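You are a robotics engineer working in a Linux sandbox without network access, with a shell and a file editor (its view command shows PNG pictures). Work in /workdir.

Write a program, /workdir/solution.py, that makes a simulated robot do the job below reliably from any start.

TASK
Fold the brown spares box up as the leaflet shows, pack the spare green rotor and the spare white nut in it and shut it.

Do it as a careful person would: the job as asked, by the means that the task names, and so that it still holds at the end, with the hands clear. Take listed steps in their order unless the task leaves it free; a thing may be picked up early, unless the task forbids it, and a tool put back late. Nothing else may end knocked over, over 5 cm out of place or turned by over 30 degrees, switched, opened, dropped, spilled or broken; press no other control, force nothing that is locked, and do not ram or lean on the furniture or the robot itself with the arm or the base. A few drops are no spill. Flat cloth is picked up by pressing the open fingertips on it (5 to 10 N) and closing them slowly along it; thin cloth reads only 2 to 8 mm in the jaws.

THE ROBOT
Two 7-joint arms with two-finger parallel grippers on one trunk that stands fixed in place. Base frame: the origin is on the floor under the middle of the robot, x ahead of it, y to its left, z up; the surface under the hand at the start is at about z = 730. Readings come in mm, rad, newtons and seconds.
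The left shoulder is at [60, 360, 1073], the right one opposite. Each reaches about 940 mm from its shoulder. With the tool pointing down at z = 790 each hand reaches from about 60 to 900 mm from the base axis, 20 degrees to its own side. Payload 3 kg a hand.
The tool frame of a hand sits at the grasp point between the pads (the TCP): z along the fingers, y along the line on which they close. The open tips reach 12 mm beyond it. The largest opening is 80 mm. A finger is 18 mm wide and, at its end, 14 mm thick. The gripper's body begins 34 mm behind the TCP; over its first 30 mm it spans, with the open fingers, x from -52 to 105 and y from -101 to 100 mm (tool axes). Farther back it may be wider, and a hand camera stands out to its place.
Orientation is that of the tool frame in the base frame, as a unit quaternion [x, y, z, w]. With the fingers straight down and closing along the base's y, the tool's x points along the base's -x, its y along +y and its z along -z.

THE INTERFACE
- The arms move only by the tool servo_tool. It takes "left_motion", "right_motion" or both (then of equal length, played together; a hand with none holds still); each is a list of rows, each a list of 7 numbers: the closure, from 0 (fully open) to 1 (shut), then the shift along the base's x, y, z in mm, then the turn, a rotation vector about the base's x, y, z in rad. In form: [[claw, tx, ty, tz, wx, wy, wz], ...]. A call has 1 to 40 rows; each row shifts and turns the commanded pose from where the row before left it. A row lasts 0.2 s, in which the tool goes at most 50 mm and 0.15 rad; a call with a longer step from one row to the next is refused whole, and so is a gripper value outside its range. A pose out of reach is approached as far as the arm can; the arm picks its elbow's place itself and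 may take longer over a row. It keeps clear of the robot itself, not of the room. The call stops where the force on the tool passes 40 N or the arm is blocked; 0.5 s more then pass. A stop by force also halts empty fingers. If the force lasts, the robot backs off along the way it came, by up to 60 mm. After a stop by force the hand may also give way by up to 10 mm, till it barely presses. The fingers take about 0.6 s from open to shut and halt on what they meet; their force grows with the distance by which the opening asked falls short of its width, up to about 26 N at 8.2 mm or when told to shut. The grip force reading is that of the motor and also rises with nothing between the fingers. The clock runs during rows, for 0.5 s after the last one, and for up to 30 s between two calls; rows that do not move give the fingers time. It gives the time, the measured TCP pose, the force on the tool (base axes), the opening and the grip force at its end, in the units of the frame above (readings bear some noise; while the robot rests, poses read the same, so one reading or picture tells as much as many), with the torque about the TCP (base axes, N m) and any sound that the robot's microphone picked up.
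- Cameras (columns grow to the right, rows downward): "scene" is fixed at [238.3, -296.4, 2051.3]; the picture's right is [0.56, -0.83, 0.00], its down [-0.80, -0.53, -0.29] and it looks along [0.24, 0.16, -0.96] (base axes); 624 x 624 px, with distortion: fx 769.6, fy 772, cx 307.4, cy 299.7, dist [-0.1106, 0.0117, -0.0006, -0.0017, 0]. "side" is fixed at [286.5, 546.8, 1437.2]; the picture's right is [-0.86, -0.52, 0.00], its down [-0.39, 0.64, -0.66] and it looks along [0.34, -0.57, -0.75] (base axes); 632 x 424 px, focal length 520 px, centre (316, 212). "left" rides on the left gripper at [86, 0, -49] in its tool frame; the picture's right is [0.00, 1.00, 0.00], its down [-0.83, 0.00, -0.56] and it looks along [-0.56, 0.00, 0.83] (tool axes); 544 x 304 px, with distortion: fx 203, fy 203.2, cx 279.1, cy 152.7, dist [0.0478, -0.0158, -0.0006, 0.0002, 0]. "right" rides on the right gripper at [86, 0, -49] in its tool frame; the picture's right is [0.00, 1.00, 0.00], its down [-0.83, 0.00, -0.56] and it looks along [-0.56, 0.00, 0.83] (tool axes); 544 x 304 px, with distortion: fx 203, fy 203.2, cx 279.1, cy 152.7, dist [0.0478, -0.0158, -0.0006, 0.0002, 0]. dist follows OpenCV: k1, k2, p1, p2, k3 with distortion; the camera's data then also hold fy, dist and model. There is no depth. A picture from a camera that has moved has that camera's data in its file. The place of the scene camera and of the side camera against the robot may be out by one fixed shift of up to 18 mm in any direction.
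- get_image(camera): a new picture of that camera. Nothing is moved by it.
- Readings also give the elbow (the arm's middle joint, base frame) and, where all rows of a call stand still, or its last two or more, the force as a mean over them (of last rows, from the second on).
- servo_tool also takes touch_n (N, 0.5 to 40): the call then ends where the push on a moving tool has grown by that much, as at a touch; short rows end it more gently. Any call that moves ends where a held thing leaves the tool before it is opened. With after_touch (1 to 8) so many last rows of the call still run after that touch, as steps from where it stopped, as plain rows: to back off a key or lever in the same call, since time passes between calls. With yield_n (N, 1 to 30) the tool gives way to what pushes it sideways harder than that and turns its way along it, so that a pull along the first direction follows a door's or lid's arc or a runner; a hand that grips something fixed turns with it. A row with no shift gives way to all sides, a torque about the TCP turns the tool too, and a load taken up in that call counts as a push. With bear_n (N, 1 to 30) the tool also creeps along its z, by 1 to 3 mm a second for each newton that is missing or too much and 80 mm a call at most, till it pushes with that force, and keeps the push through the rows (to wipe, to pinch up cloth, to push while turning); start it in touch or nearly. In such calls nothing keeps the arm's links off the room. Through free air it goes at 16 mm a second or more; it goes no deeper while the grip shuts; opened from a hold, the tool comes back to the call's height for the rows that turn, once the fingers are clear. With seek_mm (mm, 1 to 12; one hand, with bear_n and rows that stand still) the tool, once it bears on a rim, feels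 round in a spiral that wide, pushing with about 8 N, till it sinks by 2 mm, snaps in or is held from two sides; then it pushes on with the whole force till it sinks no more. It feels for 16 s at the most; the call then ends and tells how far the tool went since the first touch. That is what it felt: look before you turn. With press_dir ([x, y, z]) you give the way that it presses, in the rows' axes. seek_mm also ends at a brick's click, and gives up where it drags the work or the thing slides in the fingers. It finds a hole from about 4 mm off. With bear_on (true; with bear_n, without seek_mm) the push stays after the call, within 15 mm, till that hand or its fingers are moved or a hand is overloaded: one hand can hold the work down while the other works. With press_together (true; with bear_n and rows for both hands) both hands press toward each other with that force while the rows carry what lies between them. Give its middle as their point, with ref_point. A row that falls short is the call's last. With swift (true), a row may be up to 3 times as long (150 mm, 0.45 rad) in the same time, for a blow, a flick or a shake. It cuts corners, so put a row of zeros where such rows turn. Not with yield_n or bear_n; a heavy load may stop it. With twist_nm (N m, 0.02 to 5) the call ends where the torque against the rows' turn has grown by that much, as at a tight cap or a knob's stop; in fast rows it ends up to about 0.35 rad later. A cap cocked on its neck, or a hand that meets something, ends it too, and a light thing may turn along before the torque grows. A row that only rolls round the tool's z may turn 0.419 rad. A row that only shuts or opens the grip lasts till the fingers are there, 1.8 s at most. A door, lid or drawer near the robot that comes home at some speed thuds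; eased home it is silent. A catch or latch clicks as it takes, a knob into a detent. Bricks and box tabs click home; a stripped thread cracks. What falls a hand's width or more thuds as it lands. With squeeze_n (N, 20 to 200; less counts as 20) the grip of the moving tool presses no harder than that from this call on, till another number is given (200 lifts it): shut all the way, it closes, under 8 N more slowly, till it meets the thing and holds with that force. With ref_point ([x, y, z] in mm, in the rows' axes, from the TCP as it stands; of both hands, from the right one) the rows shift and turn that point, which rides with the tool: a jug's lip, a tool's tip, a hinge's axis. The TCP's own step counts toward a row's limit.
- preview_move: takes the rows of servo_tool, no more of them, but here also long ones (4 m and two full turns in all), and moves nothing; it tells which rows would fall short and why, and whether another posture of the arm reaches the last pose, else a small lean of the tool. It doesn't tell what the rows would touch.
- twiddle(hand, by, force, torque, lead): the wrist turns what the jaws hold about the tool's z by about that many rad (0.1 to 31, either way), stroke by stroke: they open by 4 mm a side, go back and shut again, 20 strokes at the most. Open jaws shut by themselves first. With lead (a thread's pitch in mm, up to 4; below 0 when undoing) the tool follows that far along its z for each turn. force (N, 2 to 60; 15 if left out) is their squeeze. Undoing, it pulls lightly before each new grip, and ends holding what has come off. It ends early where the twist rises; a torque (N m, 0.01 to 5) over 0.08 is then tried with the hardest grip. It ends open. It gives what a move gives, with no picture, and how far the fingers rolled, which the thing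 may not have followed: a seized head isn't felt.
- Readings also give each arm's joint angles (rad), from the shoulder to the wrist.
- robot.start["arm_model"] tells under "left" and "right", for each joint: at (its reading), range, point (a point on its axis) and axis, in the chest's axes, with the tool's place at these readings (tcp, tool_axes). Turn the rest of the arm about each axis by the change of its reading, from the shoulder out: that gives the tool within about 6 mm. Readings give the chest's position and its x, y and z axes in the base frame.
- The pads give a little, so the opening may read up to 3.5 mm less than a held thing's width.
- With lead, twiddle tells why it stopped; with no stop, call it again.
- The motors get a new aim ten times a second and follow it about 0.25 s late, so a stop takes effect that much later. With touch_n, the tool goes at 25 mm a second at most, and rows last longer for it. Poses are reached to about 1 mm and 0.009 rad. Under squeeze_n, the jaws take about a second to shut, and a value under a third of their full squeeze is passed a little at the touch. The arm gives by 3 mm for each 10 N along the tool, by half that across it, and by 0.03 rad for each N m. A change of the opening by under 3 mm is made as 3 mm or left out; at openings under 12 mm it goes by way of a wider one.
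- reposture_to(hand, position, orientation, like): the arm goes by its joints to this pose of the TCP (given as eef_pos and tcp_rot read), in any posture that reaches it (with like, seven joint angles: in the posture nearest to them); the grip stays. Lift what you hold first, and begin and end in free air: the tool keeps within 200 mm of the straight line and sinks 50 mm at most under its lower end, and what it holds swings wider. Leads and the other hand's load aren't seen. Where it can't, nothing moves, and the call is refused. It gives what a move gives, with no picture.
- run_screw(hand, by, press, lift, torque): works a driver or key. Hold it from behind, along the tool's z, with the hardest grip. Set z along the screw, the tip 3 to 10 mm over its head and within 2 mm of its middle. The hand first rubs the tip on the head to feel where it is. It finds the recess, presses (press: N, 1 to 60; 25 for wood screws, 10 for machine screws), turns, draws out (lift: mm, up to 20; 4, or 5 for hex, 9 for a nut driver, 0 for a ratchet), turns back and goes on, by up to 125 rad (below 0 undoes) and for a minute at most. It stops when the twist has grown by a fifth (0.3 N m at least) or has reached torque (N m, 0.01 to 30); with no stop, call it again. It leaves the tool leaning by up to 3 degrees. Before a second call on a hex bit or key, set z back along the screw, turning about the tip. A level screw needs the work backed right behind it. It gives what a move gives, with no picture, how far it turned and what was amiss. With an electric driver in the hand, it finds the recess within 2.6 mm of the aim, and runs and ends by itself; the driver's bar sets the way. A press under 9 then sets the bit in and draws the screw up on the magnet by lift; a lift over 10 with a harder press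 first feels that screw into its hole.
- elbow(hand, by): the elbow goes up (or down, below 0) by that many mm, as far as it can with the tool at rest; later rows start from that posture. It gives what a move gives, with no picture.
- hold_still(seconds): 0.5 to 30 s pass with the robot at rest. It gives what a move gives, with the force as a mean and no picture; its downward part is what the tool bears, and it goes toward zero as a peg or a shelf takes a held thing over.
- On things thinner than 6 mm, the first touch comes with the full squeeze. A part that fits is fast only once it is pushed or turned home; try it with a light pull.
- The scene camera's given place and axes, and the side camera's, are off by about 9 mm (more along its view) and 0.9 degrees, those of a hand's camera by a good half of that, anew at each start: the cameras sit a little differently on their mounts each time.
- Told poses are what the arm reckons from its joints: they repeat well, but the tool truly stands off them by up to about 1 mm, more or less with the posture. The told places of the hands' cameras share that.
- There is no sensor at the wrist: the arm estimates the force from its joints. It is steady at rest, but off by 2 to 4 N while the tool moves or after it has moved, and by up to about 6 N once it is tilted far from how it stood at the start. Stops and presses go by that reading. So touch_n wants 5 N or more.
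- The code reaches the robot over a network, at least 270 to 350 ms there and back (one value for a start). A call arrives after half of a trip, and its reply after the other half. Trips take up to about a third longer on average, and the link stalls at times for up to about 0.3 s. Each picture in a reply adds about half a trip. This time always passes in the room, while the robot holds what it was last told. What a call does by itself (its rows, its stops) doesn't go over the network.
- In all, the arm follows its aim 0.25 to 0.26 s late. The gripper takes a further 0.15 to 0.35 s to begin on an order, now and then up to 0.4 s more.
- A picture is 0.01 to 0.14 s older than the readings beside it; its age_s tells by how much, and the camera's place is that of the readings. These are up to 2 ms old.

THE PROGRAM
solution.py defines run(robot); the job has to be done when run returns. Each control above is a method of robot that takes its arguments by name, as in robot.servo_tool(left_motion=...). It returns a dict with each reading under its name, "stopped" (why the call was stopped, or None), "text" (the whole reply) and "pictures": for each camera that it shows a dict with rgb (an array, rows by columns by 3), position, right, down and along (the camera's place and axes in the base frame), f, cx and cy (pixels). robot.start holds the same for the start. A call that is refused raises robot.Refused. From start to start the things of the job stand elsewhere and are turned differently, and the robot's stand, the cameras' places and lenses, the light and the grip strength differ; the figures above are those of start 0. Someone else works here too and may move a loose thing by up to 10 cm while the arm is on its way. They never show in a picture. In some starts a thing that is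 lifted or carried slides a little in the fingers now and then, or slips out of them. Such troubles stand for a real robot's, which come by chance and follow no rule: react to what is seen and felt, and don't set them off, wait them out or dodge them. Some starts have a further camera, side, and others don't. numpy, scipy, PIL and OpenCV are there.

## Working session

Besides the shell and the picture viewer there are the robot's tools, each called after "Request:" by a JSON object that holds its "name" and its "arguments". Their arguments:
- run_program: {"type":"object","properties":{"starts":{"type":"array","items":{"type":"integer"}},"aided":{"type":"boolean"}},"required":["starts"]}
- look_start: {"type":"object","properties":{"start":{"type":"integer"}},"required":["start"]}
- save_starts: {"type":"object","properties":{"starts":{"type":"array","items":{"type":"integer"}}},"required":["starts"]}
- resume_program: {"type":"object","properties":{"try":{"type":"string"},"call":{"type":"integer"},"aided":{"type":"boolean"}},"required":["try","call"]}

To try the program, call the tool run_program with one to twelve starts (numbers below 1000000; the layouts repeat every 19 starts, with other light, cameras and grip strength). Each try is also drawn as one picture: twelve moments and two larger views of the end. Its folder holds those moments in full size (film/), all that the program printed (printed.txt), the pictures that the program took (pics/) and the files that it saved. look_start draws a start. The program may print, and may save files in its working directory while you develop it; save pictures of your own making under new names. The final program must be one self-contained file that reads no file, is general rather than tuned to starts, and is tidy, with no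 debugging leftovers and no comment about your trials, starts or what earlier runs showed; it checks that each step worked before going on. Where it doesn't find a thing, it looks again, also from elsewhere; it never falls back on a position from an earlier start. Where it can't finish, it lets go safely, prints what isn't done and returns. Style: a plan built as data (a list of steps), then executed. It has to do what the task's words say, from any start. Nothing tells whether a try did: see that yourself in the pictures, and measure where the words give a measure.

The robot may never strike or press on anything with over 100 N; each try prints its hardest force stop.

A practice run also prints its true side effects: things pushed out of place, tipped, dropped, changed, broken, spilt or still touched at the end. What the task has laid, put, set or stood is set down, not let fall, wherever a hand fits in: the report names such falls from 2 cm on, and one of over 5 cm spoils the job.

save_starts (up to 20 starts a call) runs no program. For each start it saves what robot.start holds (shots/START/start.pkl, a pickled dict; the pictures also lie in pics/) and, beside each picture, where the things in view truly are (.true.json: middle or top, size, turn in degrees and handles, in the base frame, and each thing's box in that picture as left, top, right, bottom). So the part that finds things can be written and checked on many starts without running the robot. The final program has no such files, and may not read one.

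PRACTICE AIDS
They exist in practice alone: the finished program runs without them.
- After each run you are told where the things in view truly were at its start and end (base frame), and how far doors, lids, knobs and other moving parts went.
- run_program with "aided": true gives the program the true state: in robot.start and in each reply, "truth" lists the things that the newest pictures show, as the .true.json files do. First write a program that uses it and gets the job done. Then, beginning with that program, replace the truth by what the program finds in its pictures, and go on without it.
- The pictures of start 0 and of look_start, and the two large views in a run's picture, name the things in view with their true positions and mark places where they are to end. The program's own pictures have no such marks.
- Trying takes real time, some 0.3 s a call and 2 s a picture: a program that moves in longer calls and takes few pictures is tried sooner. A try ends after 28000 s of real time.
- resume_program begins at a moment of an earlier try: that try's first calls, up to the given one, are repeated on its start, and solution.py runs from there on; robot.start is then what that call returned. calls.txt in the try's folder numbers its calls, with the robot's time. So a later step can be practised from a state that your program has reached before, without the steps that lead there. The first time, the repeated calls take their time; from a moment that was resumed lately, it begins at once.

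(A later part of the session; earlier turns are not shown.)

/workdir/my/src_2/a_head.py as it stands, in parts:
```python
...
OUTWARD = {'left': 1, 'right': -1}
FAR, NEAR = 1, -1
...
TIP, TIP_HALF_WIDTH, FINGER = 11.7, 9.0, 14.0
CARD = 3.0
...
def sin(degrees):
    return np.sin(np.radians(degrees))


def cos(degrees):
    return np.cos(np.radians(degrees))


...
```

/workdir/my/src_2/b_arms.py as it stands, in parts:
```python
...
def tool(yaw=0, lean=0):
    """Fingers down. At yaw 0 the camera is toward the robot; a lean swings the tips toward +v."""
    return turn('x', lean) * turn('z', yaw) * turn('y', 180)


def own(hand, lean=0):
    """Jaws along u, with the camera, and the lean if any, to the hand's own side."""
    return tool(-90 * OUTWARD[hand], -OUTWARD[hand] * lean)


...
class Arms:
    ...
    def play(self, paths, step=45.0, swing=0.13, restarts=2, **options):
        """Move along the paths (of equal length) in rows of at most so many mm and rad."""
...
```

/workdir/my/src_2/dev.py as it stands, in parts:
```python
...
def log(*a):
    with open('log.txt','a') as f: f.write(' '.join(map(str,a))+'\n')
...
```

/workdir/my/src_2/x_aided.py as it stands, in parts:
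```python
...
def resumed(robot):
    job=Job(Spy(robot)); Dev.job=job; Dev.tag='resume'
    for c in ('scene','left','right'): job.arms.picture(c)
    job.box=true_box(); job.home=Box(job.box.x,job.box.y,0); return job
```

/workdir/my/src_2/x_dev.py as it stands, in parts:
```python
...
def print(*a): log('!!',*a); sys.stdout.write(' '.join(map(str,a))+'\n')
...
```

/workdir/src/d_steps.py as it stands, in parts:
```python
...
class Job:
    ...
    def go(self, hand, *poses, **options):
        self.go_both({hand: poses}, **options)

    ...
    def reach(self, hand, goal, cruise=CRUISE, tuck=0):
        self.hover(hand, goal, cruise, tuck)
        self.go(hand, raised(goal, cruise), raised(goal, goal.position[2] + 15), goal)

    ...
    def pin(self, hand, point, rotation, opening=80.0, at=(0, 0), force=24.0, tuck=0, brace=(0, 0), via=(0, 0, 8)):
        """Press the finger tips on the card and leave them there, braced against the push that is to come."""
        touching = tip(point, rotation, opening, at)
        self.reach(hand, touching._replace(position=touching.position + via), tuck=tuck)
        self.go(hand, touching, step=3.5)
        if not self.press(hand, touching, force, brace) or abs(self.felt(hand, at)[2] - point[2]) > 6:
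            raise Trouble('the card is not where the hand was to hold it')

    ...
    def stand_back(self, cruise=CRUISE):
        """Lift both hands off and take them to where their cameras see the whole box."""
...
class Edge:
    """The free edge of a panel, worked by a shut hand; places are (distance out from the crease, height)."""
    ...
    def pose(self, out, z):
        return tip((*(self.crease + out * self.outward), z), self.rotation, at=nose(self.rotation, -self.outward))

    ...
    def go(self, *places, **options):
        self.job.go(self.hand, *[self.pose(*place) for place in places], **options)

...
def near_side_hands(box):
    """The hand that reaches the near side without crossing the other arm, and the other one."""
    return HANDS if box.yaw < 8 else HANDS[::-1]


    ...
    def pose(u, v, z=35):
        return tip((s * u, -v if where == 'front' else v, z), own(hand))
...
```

```bash
cd /workdir; for p in 440,-30 450,100 520,20 600,110; do echo $p; timeout 250 python3 dry.py $p ears roll 2>&1 | cut -c1-260; done; grep -n "^==\|^>>" runs/096_start39*/log.txt | head -9 | cut -c1-90; grep -n "front ears" -B2 runs/096_start39*/log.txt | cut -c1-60; my/C 128 096_start39
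```

```text
440,-30
--- box 440.0 -30.0
survey                    18s  sink 52 (flyl<pictures_from)
Traceback (most recent call last):
  File "/workdir/dry.py", line 99, in <module>
    for a in [a for a in sys.argv[1:] if a[0].isdigit()] or ['420,100','490,20','580,-20']: dry(*map(float,a.split(',')),only=only)
                                                                                            ~~~^^^^^^^^^^^^^^^^^^^^^^^^^^^^^^^^^^^^
  File "/workdir/dry.py", line 89, in dry
    step.action(job); job.stand_back(); job.box=job.box.folded({n:f.usual for n,f in step.folds.items()})
    ~~~~~~~~~~~^^^^^
  File "sol", line 877, in turn_front_ears
  File "sol", line 868, in hold_sides
  File "/workdir/dry.py", line 72, in pin
    self.reach(hand,tip(point,rotation,opening,at),**k)
    ~~~~~~~~~~^^^^^^^^^^^^^^^^^^^^^^^^^^^^^^^^^^^^^^^^^
TypeError: Job.reach() got an unexpected keyword argument 'via'
450,100
--- box 450.0 100.0
survey                    18s  sink 52 (flyl<pictures_from)
turn the back ears in     34s  reach 5 (flyl<swing_ears) lim 2 (reachl4)
Traceback (most recent call last):
  File "/workdir/dry.py", line 99, in <module>
    for a in [a for a in sys.argv[1:] if a[0].isdigit()] or ['420,100','490,20','580,-20']: dry(*map(float,a.split(',')),only=only)
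                                                                                            ~~~^^^^^^^^^^^^^^^^^^^^^^^^^^^^^^^^^^^^
  File "/workdir/dry.py", line 89, in dry
    step.action(job); job.stand_back(); job.box=job.box.folded({n:f.usual for n,f in step.folds.items()})
    ~~~~~~~~~~~^^^^^
  File "sol", line 877, in turn_front_ears
  File "sol", line 868, in hold_sides
  File "/workdir/dry.py", line 72, in pin
    self.reach(hand,tip(point,rotation,opening,at),**k)
    ~~~~~~~~~~^^^^^^^^^^^^^^^^^^^^^^^^^^^^^^^^^^^^^^^^^
TypeError: Job.reach() got an unexpected keyword argument 'via'
520,20
--- box 520.0 20.0
survey                    18s  sink 52 (flyl<pictures_from)
Traceback (most recent call last):
  File "/workdir/dry.py", line 99, in <module>
    for a in [a for a in sys.argv[1:] if a[0].isdigit()] or ['420,100','490,20','580,-20']: dry(*map(float,a.split(',')),only=only)
                                                                                            ~~~^^^^^^^^^^^^^^^^^^^^^^^^^^^^^^^^^^^^
  File "/workdir/dry.py", line 89, in dry
    step.action(job); job.stand_back(); job.box=job.box.folded({n:f.usual for n,f in step.folds.items()})
    ~~~~~~~~~~~^^^^^
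  File "sol", line 877, in turn_front_ears
  File "sol", line 868, in hold_sides
  File "/workdir/dry.py", line 72, in pin
    self.reach(hand,tip(point,rotation,opening,at),**k)
    ~~~~~~~~~~^^^^^^^^^^^^^^^^^^^^^^^^^^^^^^^^^^^^^^^^^
TypeError: Job.reach() got an unexpected keyword argument 'via'
600,110
--- box 600.0 110.0
survey                    18s  sink 52 (flyl<pictures_from)
Traceback (most recent call last):
  File "/workdir/dry.py", line 99, in <module>
    for a in [a for a in sys.argv[1:] if a[0].isdigit()] or ['420,100','490,20','580,-20']: dry(*map(float,a.split(',')),only=only)
                                                                                            ~~~^^^^^^^^^^^^^^^^^^^^^^^^^^^^^^^^^^^^
  File "/workdir/dry.py", line 89, in dry
    step.action(job); job.stand_back(); job.box=job.box.folded({n:f.usual for n,f in step.folds.items()})
    ~~~~~~~~~~~^^^^^
  File "sol", line 877, in turn_front_ears
  File "sol", line 868, in hold_sides
  File "/workdir/dry.py", line 72, in pin
    self.reach(hand,tip(point,rotation,opening,at),**k)
    ~~~~~~~~~~^^^^^^^^^^^^^^^^^^^^^^^^^^^^^^^^^^^^^^^^^
TypeError: Job.reach() got an unexpected keyword argument 'via'
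5:>> survey at 504,-36 y-19.5 err -0.9,0.1,0.4
6:== stand the near side up
28:>> at 504,-37 y-20.1 err -1.2,0.4,-0.1 LS=68(74) q0.96 clicks 0
29:== stand the far side up
30:== slide to 535,25 [-42, -15, -45, -39, -13]
40:>> at 534,25 y-0.1 err -1.0,-0.0,-0.1 q0.98 clicks 0
61:>> at 532,23 y-1.1 err -0.5,-0.1,0.0 RS=70(73) q0.88 clicks 0
62:== turn the front ears in
79:>> at 532,23 y-1.0 err -0.7,0.3,0.1 LF=63(58) RF=62(58) q0.89 clicks 0
60-[127] stand_back  L 0,300,191 e 0,0,0 F -2,-1,1 R 0,-140,
61->> at 532,23 y-1.1 err -0.5,-0.1,0.0 RS=70(73) q0.88 clic
62:== turn the front ears in
64 128.1 s get_image
```

```bash
cd /workdir; sed -n 71,73p dry.py; sed -i '72s/,\*\*k)/,tuck=k.get("tuck",0))/' dry.py; for p in 440,-30 450,100 520,20 600,110; do timeout 250 python3 dry.py $p ears roll 2>&1 | grep -v survey | tail -6 | cut -c1-220; done; sed -n 63,67p runs/096_start39*/calls.txt
cat > src/t.py <<'E'
def run(robot):
    job=resumed(robot,'096_start39'); play(job,2,6)
E
./B t
```

```text
def pin(self,hand,point,rotation,opening=80.,at=(0,0),force=25,brace=0,**k):
    self.reach(hand,tip(point,rotation,opening,at),**k)
Job.pin=pin; Job.press=lambda *a:True
  File "/workdir/dry.py", line 89, in dry
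    step.action(job); job.stand_back(); job.box=job.box.folded({n:f.usual for n,f in step.folds.items()})
    ~~~~~~~~~~~^^^^^
  File "sol", line 978, in roll_front_wall
  File "sol", line 952, in lock_front_wall
Trouble: the fingers missed the wall
  File "/workdir/dry.py", line 89, in dry
    step.action(job); job.stand_back(); job.box=job.box.folded({n:f.usual for n,f in step.folds.items()})
    ~~~~~~~~~~~^^^^^
  File "sol", line 978, in roll_front_wall
  File "sol", line 952, in lock_front_wall
Trouble: the fingers missed the wall
  File "/workdir/dry.py", line 89, in dry
    step.action(job); job.stand_back(); job.box=job.box.folded({n:f.usual for n,f in step.folds.items()})
    ~~~~~~~~~~~^^^^^
  File "sol", line 978, in roll_front_wall
  File "sol", line 952, in lock_front_wall
Trouble: the fingers missed the wall
  File "/workdir/dry.py", line 89, in dry
    step.action(job); job.stand_back(); job.box=job.box.folded({n:f.usual for n,f in step.folds.items()})
    ~~~~~~~~~~~^^^^^
  File "sol", line 978, in roll_front_wall
  File "sol", line 952, in lock_front_wall
Trouble: the fingers missed the wall
63 127.7 s get_image
64 128.1 s get_image
65 135.2 s reposture_to
66 136.8 s servo_tool
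67 138.7 s servo_tool
```

```bash
cd /workdir; sed -i '73s/$/; Arms.holds=lambda s,h:s.aim[h].opening<1 and "lift_off" not in [f.name for f in traceback.extract_stack()]/' dry.py; for p in 440,-30 450,100 520,20 600,110; do timeout 250 python3 dry.py $p ears roll 2>&1 | grep -v survey | tail -6 | cut -c1-200; done
```

```text
  File "/workdir/dry.py", line 89, in dry
    step.action(job); job.stand_back(); job.box=job.box.folded({n:f.usual for n,f in step.folds.items()})
    ~~~~~~~~~~~^^^^^
  File "sol", line 978, in roll_front_wall
  File "sol", line 952, in lock_front_wall
Trouble: the fingers missed the wall
  File "/workdir/dry.py", line 89, in dry
    step.action(job); job.stand_back(); job.box=job.box.folded({n:f.usual for n,f in step.folds.items()})
    ~~~~~~~~~~~^^^^^
  File "sol", line 978, in roll_front_wall
  File "sol", line 952, in lock_front_wall
Trouble: the fingers missed the wall
  File "/workdir/dry.py", line 89, in dry
    step.action(job); job.stand_back(); job.box=job.box.folded({n:f.usual for n,f in step.folds.items()})
    ~~~~~~~~~~~^^^^^
  File "sol", line 978, in roll_front_wall
  File "sol", line 952, in lock_front_wall
Trouble: the fingers missed the wall
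  File "/workdir/dry.py", line 89, in dry
    step.action(job); job.stand_back(); job.box=job.box.folded({n:f.usual for n,f in step.folds.items()})
    ~~~~~~~~~~~^^^^^
  File "sol", line 978, in roll_front_wall
  File "sol", line 952, in lock_front_wall
Trouble: the fingers missed the wall
```

Request:
{"name": "resume_program", "arguments": {"try": "096_start39", "call": 64, "aided": true}}

```text
start 39: the program ran to its end; ended at 536 s after 190 calls; force stops 18, the hardest at 57 N; side effects: none; picture: runs/097_start39/film.png
truly, at the start (base frame, mm): brown spares box middle [505.0, -36.0, 731.0], turned -20.0 degrees; spare green rotor middle [533.0, -379.0, 746.0], turned 158.0 degrees; brown spares box inside top [505.0, -35.0, 733.0], turned -20.0 degrees; spare white nut middle [612.0, -324.0, 743.0], turned 128.0 degrees; grey tray middle [563.0, -363.0, 735.0], turned 128.0 degrees; brown spares box back wall middle [542.0, 70.0, 731.0], turned to -0.0 degrees (shut 90.0, open 0.0); brown spares box left back ear middle [429.0, 110.0, 731.0], turned to 0.0 degrees (shut 90.0, open 0.0); brown spares box left side middle [391.0, 4.0, 731.0], turned to 0.0 degrees (shut 90.0, open 0.0); brown spares box inner wall middle [448.0, -194.0, 731.0], turned to 0.0 degrees (shut 90.0, open 0.0); brown spares box lid middle [579.0, 172.0, 731.0], turned to 0.0 degrees (shut 90.0, open 0.0); brown spares box left lid wing middle [475.0, 212.0, 731.0], turned to 0.0 degrees (shut 90.0, open 0.0); brown spares box wall top middle [457.0, -169.0, 731.0], turned to -0.0 degrees (shut 90.0, open 0.0); brown spares box right back ear middle [656.0, 30.0, 731.0], turned to 0.0 degrees (shut 90.0, open 0.0); brown spares box right front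 ear middle [580.0, -185.0, 731.0], turned to -0.0 degrees (shut 90.0, open 0.0); brown spares box right side middle [618.0, -77.0, 731.0], turned to 0.0 degrees (shut 90.0, open 0.0); brown spares box front wall middle [467.0, -143.0, 731.0], turned to -0.0 degrees (shut 90.0, open 0.0)
truly, at the end (base frame, mm): brown spares box middle [542.0, 80.0, 732.0], turned 0.0 degrees; spare green rotor middle [533.0, -379.0, 746.0], turned 158.0 degrees; brown spares box inside top [542.0, 82.0, 733.0], turned 0.0 degrees; spare white nut middle [612.0, -324.0, 743.0], turned 128.0 degrees; brown spares box inner wall middle [543.0, -20.0, 794.0], turned to 11.7 degrees (shut 90.0, open 0.0); brown spares box wall top middle [543.0, -37.0, 773.0], turned to 65.6 degrees (shut 90.0, open 0.0); brown spares box front wall middle [543.0, -24.0, 751.0], turned to 52.7 degrees (shut 90.0, open 0.0); brown spares box left front ear middle [468.0, -7.0, 762.0], turned to 88.6 degrees (shut 90.0, open 0.0); brown spares box right front ear middle [618.0, -6.0, 763.0], turned to 87.8 degrees (shut 90.0, open 0.0); brown spares box lid flap middle [540.0, 405.0, 731.0], turned to 0.0 degrees (shut 90.0, open 0.0); brown spares box lid middle [540.0, 301.0, 731.0], turned to 0.0 degrees (shut 90.0, open 0.0); brown spares box right lid wing middle [651.0, 305.0, 732.0], turned to 0.1 degrees (shut 90.0, open 0.0); brown spares box left lid wing middle [430.0, 304.0, 732.0], turned to 0.2 degrees (shut 90.0, open 0.0); brown spares box left side middle [439.0, 79.0, 755.0], turned to 74.7 degrees (shut 90.0, open 0.0); brown spares box right side middle [645.0, 81.0, 755.0], turned to 73.4 degrees (shut 90.0, open 0.0); brown spares box back wall middle [541.0, 193.0, 732.0], turned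 to -0.0 degrees (shut 90.0, open 0.0)
truly, parts that move: brown spares box back wall turns from 90 (shut) to 0 (open) degrees: -0 at the start, -0.2 to 12.5 on the way, -0 at the end; brown spares box left back ear turns from 90 (shut) to 0 (open) degrees: 0 at the start, -16.8 to 115 on the way, 44.7 at the end; brown spares box left side turns from 90 (shut) to 0 (open) degrees: 0 at the start, 0 to 143.5 on the way, 74.7 at the end; brown spares box inner wall turns from 90 (shut) to 0 (open) degrees: 0 at the start, -0.3 to 26.3 on the way, 11.7 at the end; brown spares box lid turns from 90 (shut) to 0 (open) degrees: 0 at the start, 0 to 0.2 on the way, 0 at the end; brown spares box left lid wing turns from 90 (shut) to 0 (open) degrees: 0 at the start, 0 to 0.2 on the way, 0.2 at the end; brown spares box wall top turns from 90 (shut) to 0 (open) degrees: -0 at the start, -0.6 to 111.3 on the way, 65.6 at the end; brown spares box right back ear turns from 90 (shut) to 0 (open) degrees: 0 at the start, -10.2 to 113.2 on the way, 44.2 at the end
While trying to roll the front wall over the ears: stopped in row 6 (right hand): the force on the tool passed its limit at 47 N (the readings are from after the stop); the commanded pose is now the measured one
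While trying to roll the front wall over the ears: stopped in row 4 (right hand): the force on the tool passed its limit at 51 N (the readings are from after the stop); the commanded pose is now the measured one
While trying to roll the front wall over the ears: stopped in row 4 (right hand): the force on the tool passed its limit at 57 N (the readings are from after the stop); the commanded pose is now the measured one
While trying to roll the front wall over the ears: stopped in row 7 (right hand): the force on the tool passed its limit at 45 N (the readings are from after the stop); the commanded pose is now the measured one
END could not roll the front wall over the ears
```

```bash
cd /workdir; cat > my/G <<'E'
#!/bin/bash
# my/G try from-pattern [lines]: shortened log
d=$(ls -d /workdir/runs/$1* | tail -1)
awk -v p="$2" '$0~p{f=1} f' $d/log.txt | grep -v "reposture\|engage\|stand_back\|lift_off" | sed -E 's/_front_wall(_over)?//; s/_inner_wall//; s/stopped in row ([0-9]+) \((.)[a-z]* hand\): the force on the tool passed its limit at/STOP\1\2/; s/ [LR]:body-[A-Z]+-?[0-9]+//g' | sed -n "${3:-1,60}p" | cut -c1-${C:-160}
E
chmod +x my/G; my/G 097 "^== turn" 1,75
```

```text
== turn the back ears in
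[133] reach  R 0,-120,23 e 0,0,0 F 1,-1,0 | RS=73 RF=-4 LS=74 LF=-9
[135] pin  R 0,-119,15 e 0,1,0 F 1,-2,1 |
[136] press  R 0,-120,15 e 2,1,7 F 1,-1,16 |
[141] reach  L -143,128,47 e -1,0,0 F -2,0,0 | RB=-4 LB=-9
[144] swing_ears  L -53,81,47 e -1,0,0 F -2,0,1 | LS=87 LB=115
[147] swing_ears  L -61,133,102 e -1,1,0 F -2,1,2 | LS=74 LB=58
[148] hover  L -61,132,125 e -1,0,0 F -1,2,2 |
[152] reach  L 142,128,46 e 0,0,0 F -1,1,0 |
[155] swing_ears  L 51,81,47 e -1,0,0 F -2,0,2 | RS=84 RB=113
[158] swing_ears  L 60,132,102 e 0,0,0 F -1,-1,2 | RS=73 RB=57
>> at 532,23 y-1.1 err -0.9,-0.3,0.0 LB=58(58) RB=56(57) q0.90 clicks 0
== turn the front ears in
[176] reach  L 0,102,29 e 0,0,0 F -2,0,2 w39.8 |
[178] pin  L 1,122,17 e 1,0,3 F -1,1,7 w39.8 | BW=3 RS=76 RB=47 LS=78 LB=49 box=1,0 y-0 t3
[179] press  L 2,124,16 e 4,3,7 F 0,8,20 w39.8 | BW=4 RB=44 LS=80 LB=47 box=1,0 y-0 t4
[180] press  L 2,124,15 e 4,3,9 F 1,9,22 w39.6 | box=1,0 y-0 t5
[184] reach  R -142,-128,47 e 0,0,0 F 1,-1,1 | RS=78 LS=82 LB=43 box=1,-1 y-0 t4
[189] swing_ears  R -77,-49,47 e 0,1,0 F 3,-1,0 | BW=2 RS=80 RB=40 LS=85 LF=172 LB=45 box=1,-1 y-0 t2
[192] swing_ears  R -60,-132,102 e 0,0,0 F 1,-1,0 | LF=89 box=1,-1 y-0 t2
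[193] hover  R -59,-133,125 e 1,-1,0 F 1,-2,1 | box=1,-1 y-0 t2
[197] reach  R 142,-128,47 e 0,0,0 F 1,-2,2 | box=1,-1 y-0 t2
[202] swing_ears  R 77,-50,47 e 0,0,0 F -1,0,0 | RS=84 RF=169 RB=44 box=0,-2 y-0 t1
[205] swing_ears  R 60,-132,102 e 0,0,1 F 1,-1,1 | RF=88 box=0,-2 y-0 t1
>> at 531,22 y-1.3 err -0.8,0.6,-0.2 LF=89(89) RF=88(88) q0.89 clicks 0
== roll the front wall over the ears
[221] reach  L 0,102,28 e 0,0,0 F -4,-1,2 w39.8 |
[223] pin  L 0,122,16 e 0,0,2 F -2,0,7 w39.8 | BW=4 RS=75 RB=40 LB=43 box=1,-1 y0 t4
[224] press  L 1,124,15 e 4,3,10 F 0,9,27 w39.6 | RB=38 LS=77 LB=42 box=1,-1 y0 t5
[230] reach  R 0,-186,21 e 0,0,1 F 1,-1,1 | FW=-3 BW=2 RS=78 RB=32 LB=36 box=1,-1 y0 t2
[243] lift  R 0,-188,67 e 0,-3,0 F 1,-10,3 | FW=15 WT=14 IW=12 RB=33 LS=81 LB=35 box=1,-1 y0 t2
[245] lift  R -1,-214,20 e -1,0,0 F 0,-1,0 | FW=-0 WT=1 IW=1 BW=6 RS=76 RB=40 LB=40 box=1,-1 y0 t6
[248] lift  R 0,-236,15 e 0,0,1 F 0,-1,0 w43.8 | LS=78 box=1,-1 y0 t6
[250] lift  R 0,-224,31 e 0,-2,0 F 0,-6,0 w43.2 | FW=12 WT=10 IW=9 BW=2 RB=33 LS=82 LB=33 box=1,-1 y0 t2
[253] lift  R 0,-175,84 e 0,-1,2 F 3,-5,2 w43.6 | FW=52 WT=11 RS=79 box=1,-1 y0 t2
[254] hover  R 0,-174,125 e 0,0,0 F 0,-3,1 w43.6 | FW=42 WT=5 IW=5 BW=12 RS=73 RB=44 LB=44 box=1,1 y0 t13
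[258] reach  R 1,-175,35 e 1,-2,2 F 2,-7,6 w58.9 | FW=7 WT=97 IW=20 BW=-0 RB=29 LS=84 LB=28
[261] crease  R -1,-107,72 e -1,0,0 F 0,-3,0 w59.7 | FW=25 WT=65 IW=10
[262] crease  R 0,-131,72 e 0,0,1 F 1,1,0 w12.0 | RS=82
[268] crease  R 0,-108,105 e 0,-2,1 F 3,-7,1 w3.0 | FW=59 WT=32 IW=0 BW=4 RS=78 RB=36 LB=35 box=1,-1 y0 t3
[270] crease  R 0,-108,105 e 0,-2,1 F 0,-1,2 w44.1 | FW=28 WT=52 IW=9 RB=39 LB=38 box=1,-1 y0 t5
[271] hover  R 0,-107,125 e 0,0,0 F 0,-1,1 w44.1 | box=1,-1 y0 t5
[276] reach  (l F 3,6,27) R 0,-230,72 e 0,0,1 F 1,0,1 w64.1 | LS=79 box=1,-1 y0 t5
[282] push  R 0,-84,62 e 0,-1,1 F 2,-2,3 w64.4 | FW=30 WT=87 IW=11 BW=0 RS=81 RB=30 LS=84 LB=29
[284] push  R 0,-75,54 e 0,-3,6 F -4,-13,19 w59.0 | FW=36 WT=109 RS=85 RF=102 RB=44 LS=87 LF=99 LB=45
[285] roll  (l F 0,1,5) R 1,-77,55 e 1,-6,21 F 0,-3,4 w51.4 STOP3r 40 N | WT=107 RS=83 RF=100 LS=83
[287] roll  L 2,124,15 e 4,3,10 F 4,9,29 w39.5 | FW=33 IW=13 RF=95 LF=95 LB=42 box=2,1 y0
[288] roll  (l F 0,1,8) R 2,-79,54 e 2,-8,20 F 0,-3,4 w43.8 STOP5r 40 N | WT=109 RF=100 LF=101 LB=44 box=2,3 y0
[290] roll  L 2,124,15 e 5,3,10 F 3,9,30 w39.6 | FW=30 RS=85 RF=95 LS=85 LF=95 LB=43 box=2,3 y1
[292] roll  (l F -1,4,9) R 3,-79,53 e 3,-8,19 F 0,-5,6 w42.6 STOP5r 49 N | RF=98 LF=98 LB=44 box=2,5 y1
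[293] roll  L 3,124,15 e 5,3,10 F 7,11,30 w39.6 | FW=28 RF=95 LF=95 LB=43 box=2,5 y1
[295] roll  (l F 0,1,6) R 4,-78,52 e 4,-7,19 F 1,-2,3 w44.2 STOP6r 47 N | RF=98 LS=83 LF=98 box=3,6 y1
[297] roll  L 3,124,15 e 5,3,10 F 6,11,30 w40.2 | WT=110 box=2,6 y1
[299] roll  (l F 1,3,7) R 4,-78,51 e 4,-7,17 F -2,-5,9 w42.0 STOP6r 47 N | FW=26 RF=95 LS=81 LF=95 box=3,8 y1
!! While trying to roll the front wall over the ears: STOP6r 47 N (the readings are from after the stop); the commanded pose is now the measured one
>> at 533,39 y-0.3 err -1.2,0.7,0.1 FW=32(27) WT=-8(65) IW=87(10) LS=74(75) RS=73(73) LF=90(89) RF=89(88) q0.90 clicks 0
[325] reach  L 0,102,29 e 0,0,0 F 0,1,2 w39.8 |
[327] pin  L 0,122,16 e 0,0,2 F 0,1,4 w39.8 | BW=4 RS=75 RB=42 LB=42 box=1,-1 y-0 t4
[328] press  L 0,124,15 e 3,3,10 F 0,9,27 w39.8 | RB=39 LS=77 LB=40 box=1,-1 y-0 t5
[334] reach  R -1,-190,78 e -1,0,0 F 1,0,1 w65.0 | box=1,-1 y-0 t5
[338] push  (l F -2,0,6) R 2,-108,63 e 2,11,46 F 1,-3,6 w64.7 STOP14r 56 N | FW=86 WT=85 IW=7 BW=-0 RS=86 RF=124 RB=44 LS=87 LF=116 LB=45 box=2,2 y-0
[339] push  L 1,123,15 e 4,2,10 F 0,9,29 w39.8 | FW=84 RF=120 LF=113 box=2,2 y-0
[341] push  (l F -1,1,6) R 3,-102,62 e 3,17,45 F -1,-1,9 w64.6 STOP4r 55 N | FW=86 RF=123 LF=117 box=3,5 y-0
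[342] push  L 2,124,15 e 5,3,9 F 3,10,30 w39.8 | WT=87 box=3,5 y-0
[344] push  (l F -2,-1,6) R 5,-98,62 e 5,21,45 F 2,0,9 w64.6 STOP4r 51 N | RF=121 box=5,6 y-0
!! While trying to roll the front wall over the ears: STOP4r 51 N (the readings are from after the stop); the commanded pose is now the measured one
>> at 536,53 y-0.6 err -1.5,0.1,0.1 FW=52(47) WT=-12(66) IW=90(8) LS=74(75) RS=72(73) LF=89(89) RF=85(88) q0.87 clicks 0
[366] reach  L 0,102,29 e 0,0,0 F 0,1,2 w39.8 |
[368] pin  L 0,122,16 e 0,0,2 F -1,0,5 w39.8 | BW=4 RS=75 RB=41 LB=42 box=1,0 y-0 t4
[370] press  L 0,123,15 e 3,3,10 F -1,8,28 w39.9 | RB=38 LS=77 LB=40 box=1,1 y-0 t5
[376] reach  R 0,-167,86 e 0,0,1 F 1,0,0 w63.1 | box=1,1 y-0 t5
[379] push  (l F 1,3,6) R 3,-110,63 e 3,12,46 F 0,-1,7 w64.6 STOP13r 46 N | FW=85 WT=86 BW=-0 RF=111 RB=44 LS=88 LF=107 LB=45 box=2,3 y0
[380] push  L 2,124,15 e 4,4,10 F 6,13,31 w39.6 | FW=82 WT=88 RF=108 LF=104 box=2,3 y0
[382] push  (l F 0,1,3) R 4,-107,63 e 4,14,46 F 3,-3,7 w64.4 STOP4r 54 N | RS=87 box=3,4 y0
[383] push  L 2,124,15 e 5,4,10 F 5,11,28 w39.9 | FW=85 RF=111 LF=107 box=3,4 y0
```

```bash
cd /workdir; grep -h "sweep" runs/088_start10*/log.txt | sed -n 7,9p | cut -c1-130
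cat > src/t.py <<'E'
def run(robot):
    job=resumed(robot,'096_start39')
    for s in (FAR,NEAR):
        if s == NEAR:
            worker, holder = near_side_hands(job.box)
            job.pin(holder, (55, 28 * OUTWARD[holder], CARD), own(holder, 16), at=(TIP_HALF_WIDTH, 0), brace=(s, 0))
        else:
            worker = 'right'
            job.pin('left', (-76, 30, CARD), tool(), brace=(s, 0))
        edge = Edge(job, worker, (96.5 * s, 45 * OUTWARD[worker]), (s, 0), 48.5, own(worker, 12))
        length=48.5; reach=length-7
        def place(a,dig=2):
            if a <= 85: return length * cos(a) + 1.5 * sin(a) - 3.5, length * sin(a) - 5.5
            return reach * cos(a) - sin(a), 1.5 + reach * sin(a) - 1.5 * cos(a) - dig * max(0, -cos(a))
        job.reach(worker, edge.pose(35,38))
        edge.go(*[place(a) for a in range(70,141,10)],step=10)
        try:
            for a in ((150,156,162,168,174) if s==FAR else (150,156,162,166)): edge.go(place(a),step=3)
        except Trouble as t: print(t)
        edge.go(*[place(a) for a in np.arange(150, 88, -15)], (15, length - 3), (15, length + 30), step=14)
        job.stand_back()
E
./B t
```

```text
[135] sweep  L -155,47,19 e 0,0,0 F -2,1,-1 | L:body-LS-2
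[140] sweep  L -66,48,41 e -4,0,9 F 0,3,5 (r F -2,0,0) stopped in row 16 (right hand): the force on the tool passed its limit at 4
[141] sweep  R 55,-24,16 e 1,0,9 F -1,-5,26 | box=7,0 y-0
```

Request:
{"name": "resume_program", "arguments": {"try": "096_start39", "call": 64, "aided": true}}

```text
start 39: the program crashed; ended at 169 s after 22 calls; force stops 1, the hardest at 40 N; side effects: spares box right side is still touched; picture: runs/098_start39/film.png
truly, at the start (base frame, mm): brown spares box middle [505.0, -36.0, 731.0], turned -20.0 degrees; spare green rotor middle [533.0, -379.0, 746.0], turned 158.0 degrees; brown spares box inside top [505.0, -35.0, 733.0], turned -20.0 degrees; spare white nut middle [612.0, -324.0, 743.0], turned 128.0 degrees; grey tray middle [563.0, -363.0, 735.0], turned 128.0 degrees; brown spares box back wall middle [542.0, 70.0, 731.0], turned to -0.0 degrees (shut 90.0, open 0.0); brown spares box left back ear middle [429.0, 110.0, 731.0], turned to 0.0 degrees (shut 90.0, open 0.0); brown spares box left side middle [391.0, 4.0, 731.0], turned to 0.0 degrees (shut 90.0, open 0.0); brown spares box inner wall middle [448.0, -194.0, 731.0], turned to 0.0 degrees (shut 90.0, open 0.0); brown spares box lid middle [579.0, 172.0, 731.0], turned to 0.0 degrees (shut 90.0, open 0.0); brown spares box left lid wing middle [475.0, 212.0, 731.0], turned to 0.0 degrees (shut 90.0, open 0.0); brown spares box wall top middle [457.0, -169.0, 731.0], turned to -0.0 degrees (shut 90.0, open 0.0); brown spares box right back ear middle [656.0, 30.0, 731.0], turned to 0.0 degrees (shut 90.0, open 0.0); brown spares box right front ear middle [580.0, -185.0, 731.0], turned to -0.0 degrees (shut 90.0, open 0.0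); brown spares box right side middle [618.0, -77.0, 731.0], turned to 0.0 degrees (shut 90.0, open 0.0); brown spares box front wall middle [467.0, -143.0, 731.0], turned to -0.0 degrees (shut 90.0, open 0.0)
truly, at the end (base frame, mm): brown spares box middle [533.0, 24.0, 731.0], turned -1.0 degrees; spare green rotor middle [533.0, -379.0, 746.0], turned 158.0 degrees; brown spares box inside top [533.0, 25.0, 733.0], turned -1.0 degrees; spare white nut middle [612.0, -324.0, 743.0], turned 128.0 degrees; brown spares box right side middle [631.0, 21.0, 756.0], turned to 85.8 degrees (shut 90.0, open 0.0); brown spares box right front ear middle [647.0, -88.0, 754.0], turned to -37.8 degrees (shut 90.0, open 0.0); brown spares box front wall middle [531.0, -90.0, 732.0], turned to 0.1 degrees (shut 90.0, open 0.0); brown spares box wall top middle [530.0, -117.0, 732.0], turned to 0.0 degrees (shut 90.0, open 0.0); brown spares box right back ear middle [651.0, 128.0, 754.0], turned to -37.8 degrees (shut 90.0, open 0.0); brown spares box back wall middle [536.0, 137.0, 732.0], turned to 0.1 degrees (shut 90.0, open 0.0); brown spares box left side middle [430.0, 26.0, 755.0], turned to 74.2 degrees (shut 90.0, open 0.0); brown spares box inner wall middle [529.0, -144.0, 732.0], turned to 0.0 degrees (shut 90.0, open 0.0); brown spares box lid flap middle [541.0, 348.0, 732.0], turned to 0.0 degrees (shut 90.0, open 0.0); brown spares box left front ear middle [423.0, -88.0, 753.0], turned to -9.0 degrees (shut 90.0, open 0.0); brown spares box lid middle [539.0, 245.0, 732.0], turned to -0.1 degrees (shut 90.0, open 0.0); brown spares box left back ear middle [429.0, 138.0, 753.0], turned to -9.0 degrees (shut 90.0, open 0.0)
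truly, parts that move: brown spares box back wall turns from 90 (shut) to 0 (open) degrees: -0 at the start, -0 to 0.1 on the way, 0.1 at the end; brown spares box left back ear turns from 90 (shut) to 0 (open) degrees: 0 at the start, -9 to 0 on the way, -9 at the end; brown spares box left side turns from 90 (shut) to 0 (open) degrees: 0 at the start, 0 to 74.3 on the way, 74.2 at the end; brown spares box inner wall turns from 90 (shut) to 0 (open) degrees: 0 at the start, 0 to 0 on the way, 0 at the end; brown spares box lid turns from 90 (shut) to 0 (open) degrees: 0 at the start, -0.1 to 0 on the way, -0.1 at the end; brown spares box left lid wing turns from 90 (shut) to 0 (open) degrees: 0 at the start, 0 to 0.2 on the way, 0.2 at the end; brown spares box wall top turns from 90 (shut) to 0 (open) degrees: -0 at the start, -0 to -0 on the way, 0 at the end; brown spares box right back ear turns from 90 (shut) to 0 (open) degrees: 0 at the start, -76.7 to 0 on the way, -37.8 at the end
Traceback (most recent call last):
  File "solution.py", line 1284, in run
    job.pin(holder, (55, 28 * OUTWARD[holder], CARD), own(holder, 16), at=(TIP_HALF_WIDTH, 0), brace=(s, 0))
    ~~~~~~~^^^^^^^^^^^^^^^^^^^^^^^^^^^^^^^^^^^^^^^^^^^^^^^^^^^^^^^^^^^^^^^^^^^^^^^^^^^^^^^^^^^^^^^^^^^^^^^^^
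  File "solution.py", line 650, in pin
    self.reach(hand, touching._replace(position=touching.position + via), tuck=tuck)
    ~~~~~~~~~~^^^^^^^^^^^^^^^^^^^^^^^^^^^^^^^^^^^^^^^^^^^^^^^^^^^^^^^^^^^^^^^^^^^^^^
  File "solution.py", line 633, in reach
    self.go(hand, raised(goal, cruise), raised(goal, goal.position[2] + 15), goal)
    ~~~~~~~^^^^^^^^^^^^^^^^^^^^^^^^^^^^^^^^^^^^^^^^^^^^^^^^^^^^^^^^^^^^^^^^^^^^^^^
  File "solution.py", line 609, in go
    self.go_both({hand: poses}, **options)
    ~~~~~~~~~~~~^^^^^^^^^^^^^^^^^^^^^^^^^^
  File "solution.py", line 612, in go_both
    self.arms.play({hand: [self.box.carry(pose) for pose in poses] for hand, poses in paths.items()}, **options)
    ~~~~~~~~~~~~~~^^^^^^^^^^^^^^^^^^^^^^^^^^^^^^^^^^^^^^^^^^^^^^^^^^^^^^^^^^^^^^^^^^^^^^^^^^^^^^^^^^^^^^^^^^^^^^
  File "solution.py", line 277, in play
    self.recover(paths, restarts, 'squeeze_n' not in options if 'left the tool' in stopped else step <= 12)
    ~~~~~~~~~~~~^^^^^^^^^^^^^^^^^^^^^^^^^^^^^^^^^^^^^^^^^^^^^^^^^^^^^^^^^^^^^^^^^^^^^^^^^^^^^^^^^^^^^^^^^^^
  File "solution.py", line 303, in recover
    raise Trouble(stopped)
<run_path>.Trouble: stopped in row 4 (right hand): the force on the tool passed its limit at 40 N (the readings are from after the stop); the commanded pose is now the measured one
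```

```bash
cd /workdir; N=40 my/L | grep -v reposture | cut -c1-170
```

```text
/workdir/runs/098_start39/
[136] reach  L -76,31,23 e 0,1,0 F -1,1,2 | RS=73 RF=-4 RB=-4 LS=74 LF=-9 LB=-9
[137] pin  L -76,30,15 e 0,0,1 F -1,1,5 |
[138] press  L -76,30,15 e 0,-2,10 F -5,1,29 |
[143] reach  R 145,-47,50 e 0,1,0 F 1,-1,2 |
[146] run  R 81,-48,42 e 3,0,3 F 6,0,4 | RS=138 RF=-6 RB=-6
[147] run  R 78,-48,39 e 4,-1,5 F 7,0,9 | RS=143 RF=-17 RB=-17
[149] run  R 76,-48,37 e 4,-1,7 F 7,0,12 | RS=146 RF=-25 RB=-25
[150] run  R 75,-48,34 e 4,-1,9 F 5,-1,16 | RS=149 RF=-34 RB=-34
[151] run  R 72,-48,28 e 2,-1,7 F 3,-2,14 | RS=159 RF=-70 RB=-70 R:cam-RF-12
[152] run  R 71,-48,27 e 2,0,10 F 1,-2,18 | RS=160 RF=-77 RB=-77 R:cam-RF-13
[156] run  R 126,-48,90 e 1,-1,0 F 1,-1,1 | RS=91 RF=-38 RB=-38
[158] lift_off  L -76,111,125 e 0,-1,0 F -1,0,2 R 126,-48,125 e 0,-1,0 F 2,-1,1 |
[165] stand_back  L 0,300,192 e 0,0,0 F -2,1,2 R 0,-140,192 e 0,0,0 F 0,-2,1 |
[169] reach  R 58,-22,64 e 3,1,39 F 0,-2,5 stopped in row 4 (right hand): the force on the tool passed its limit at 40 N | RS=86
```

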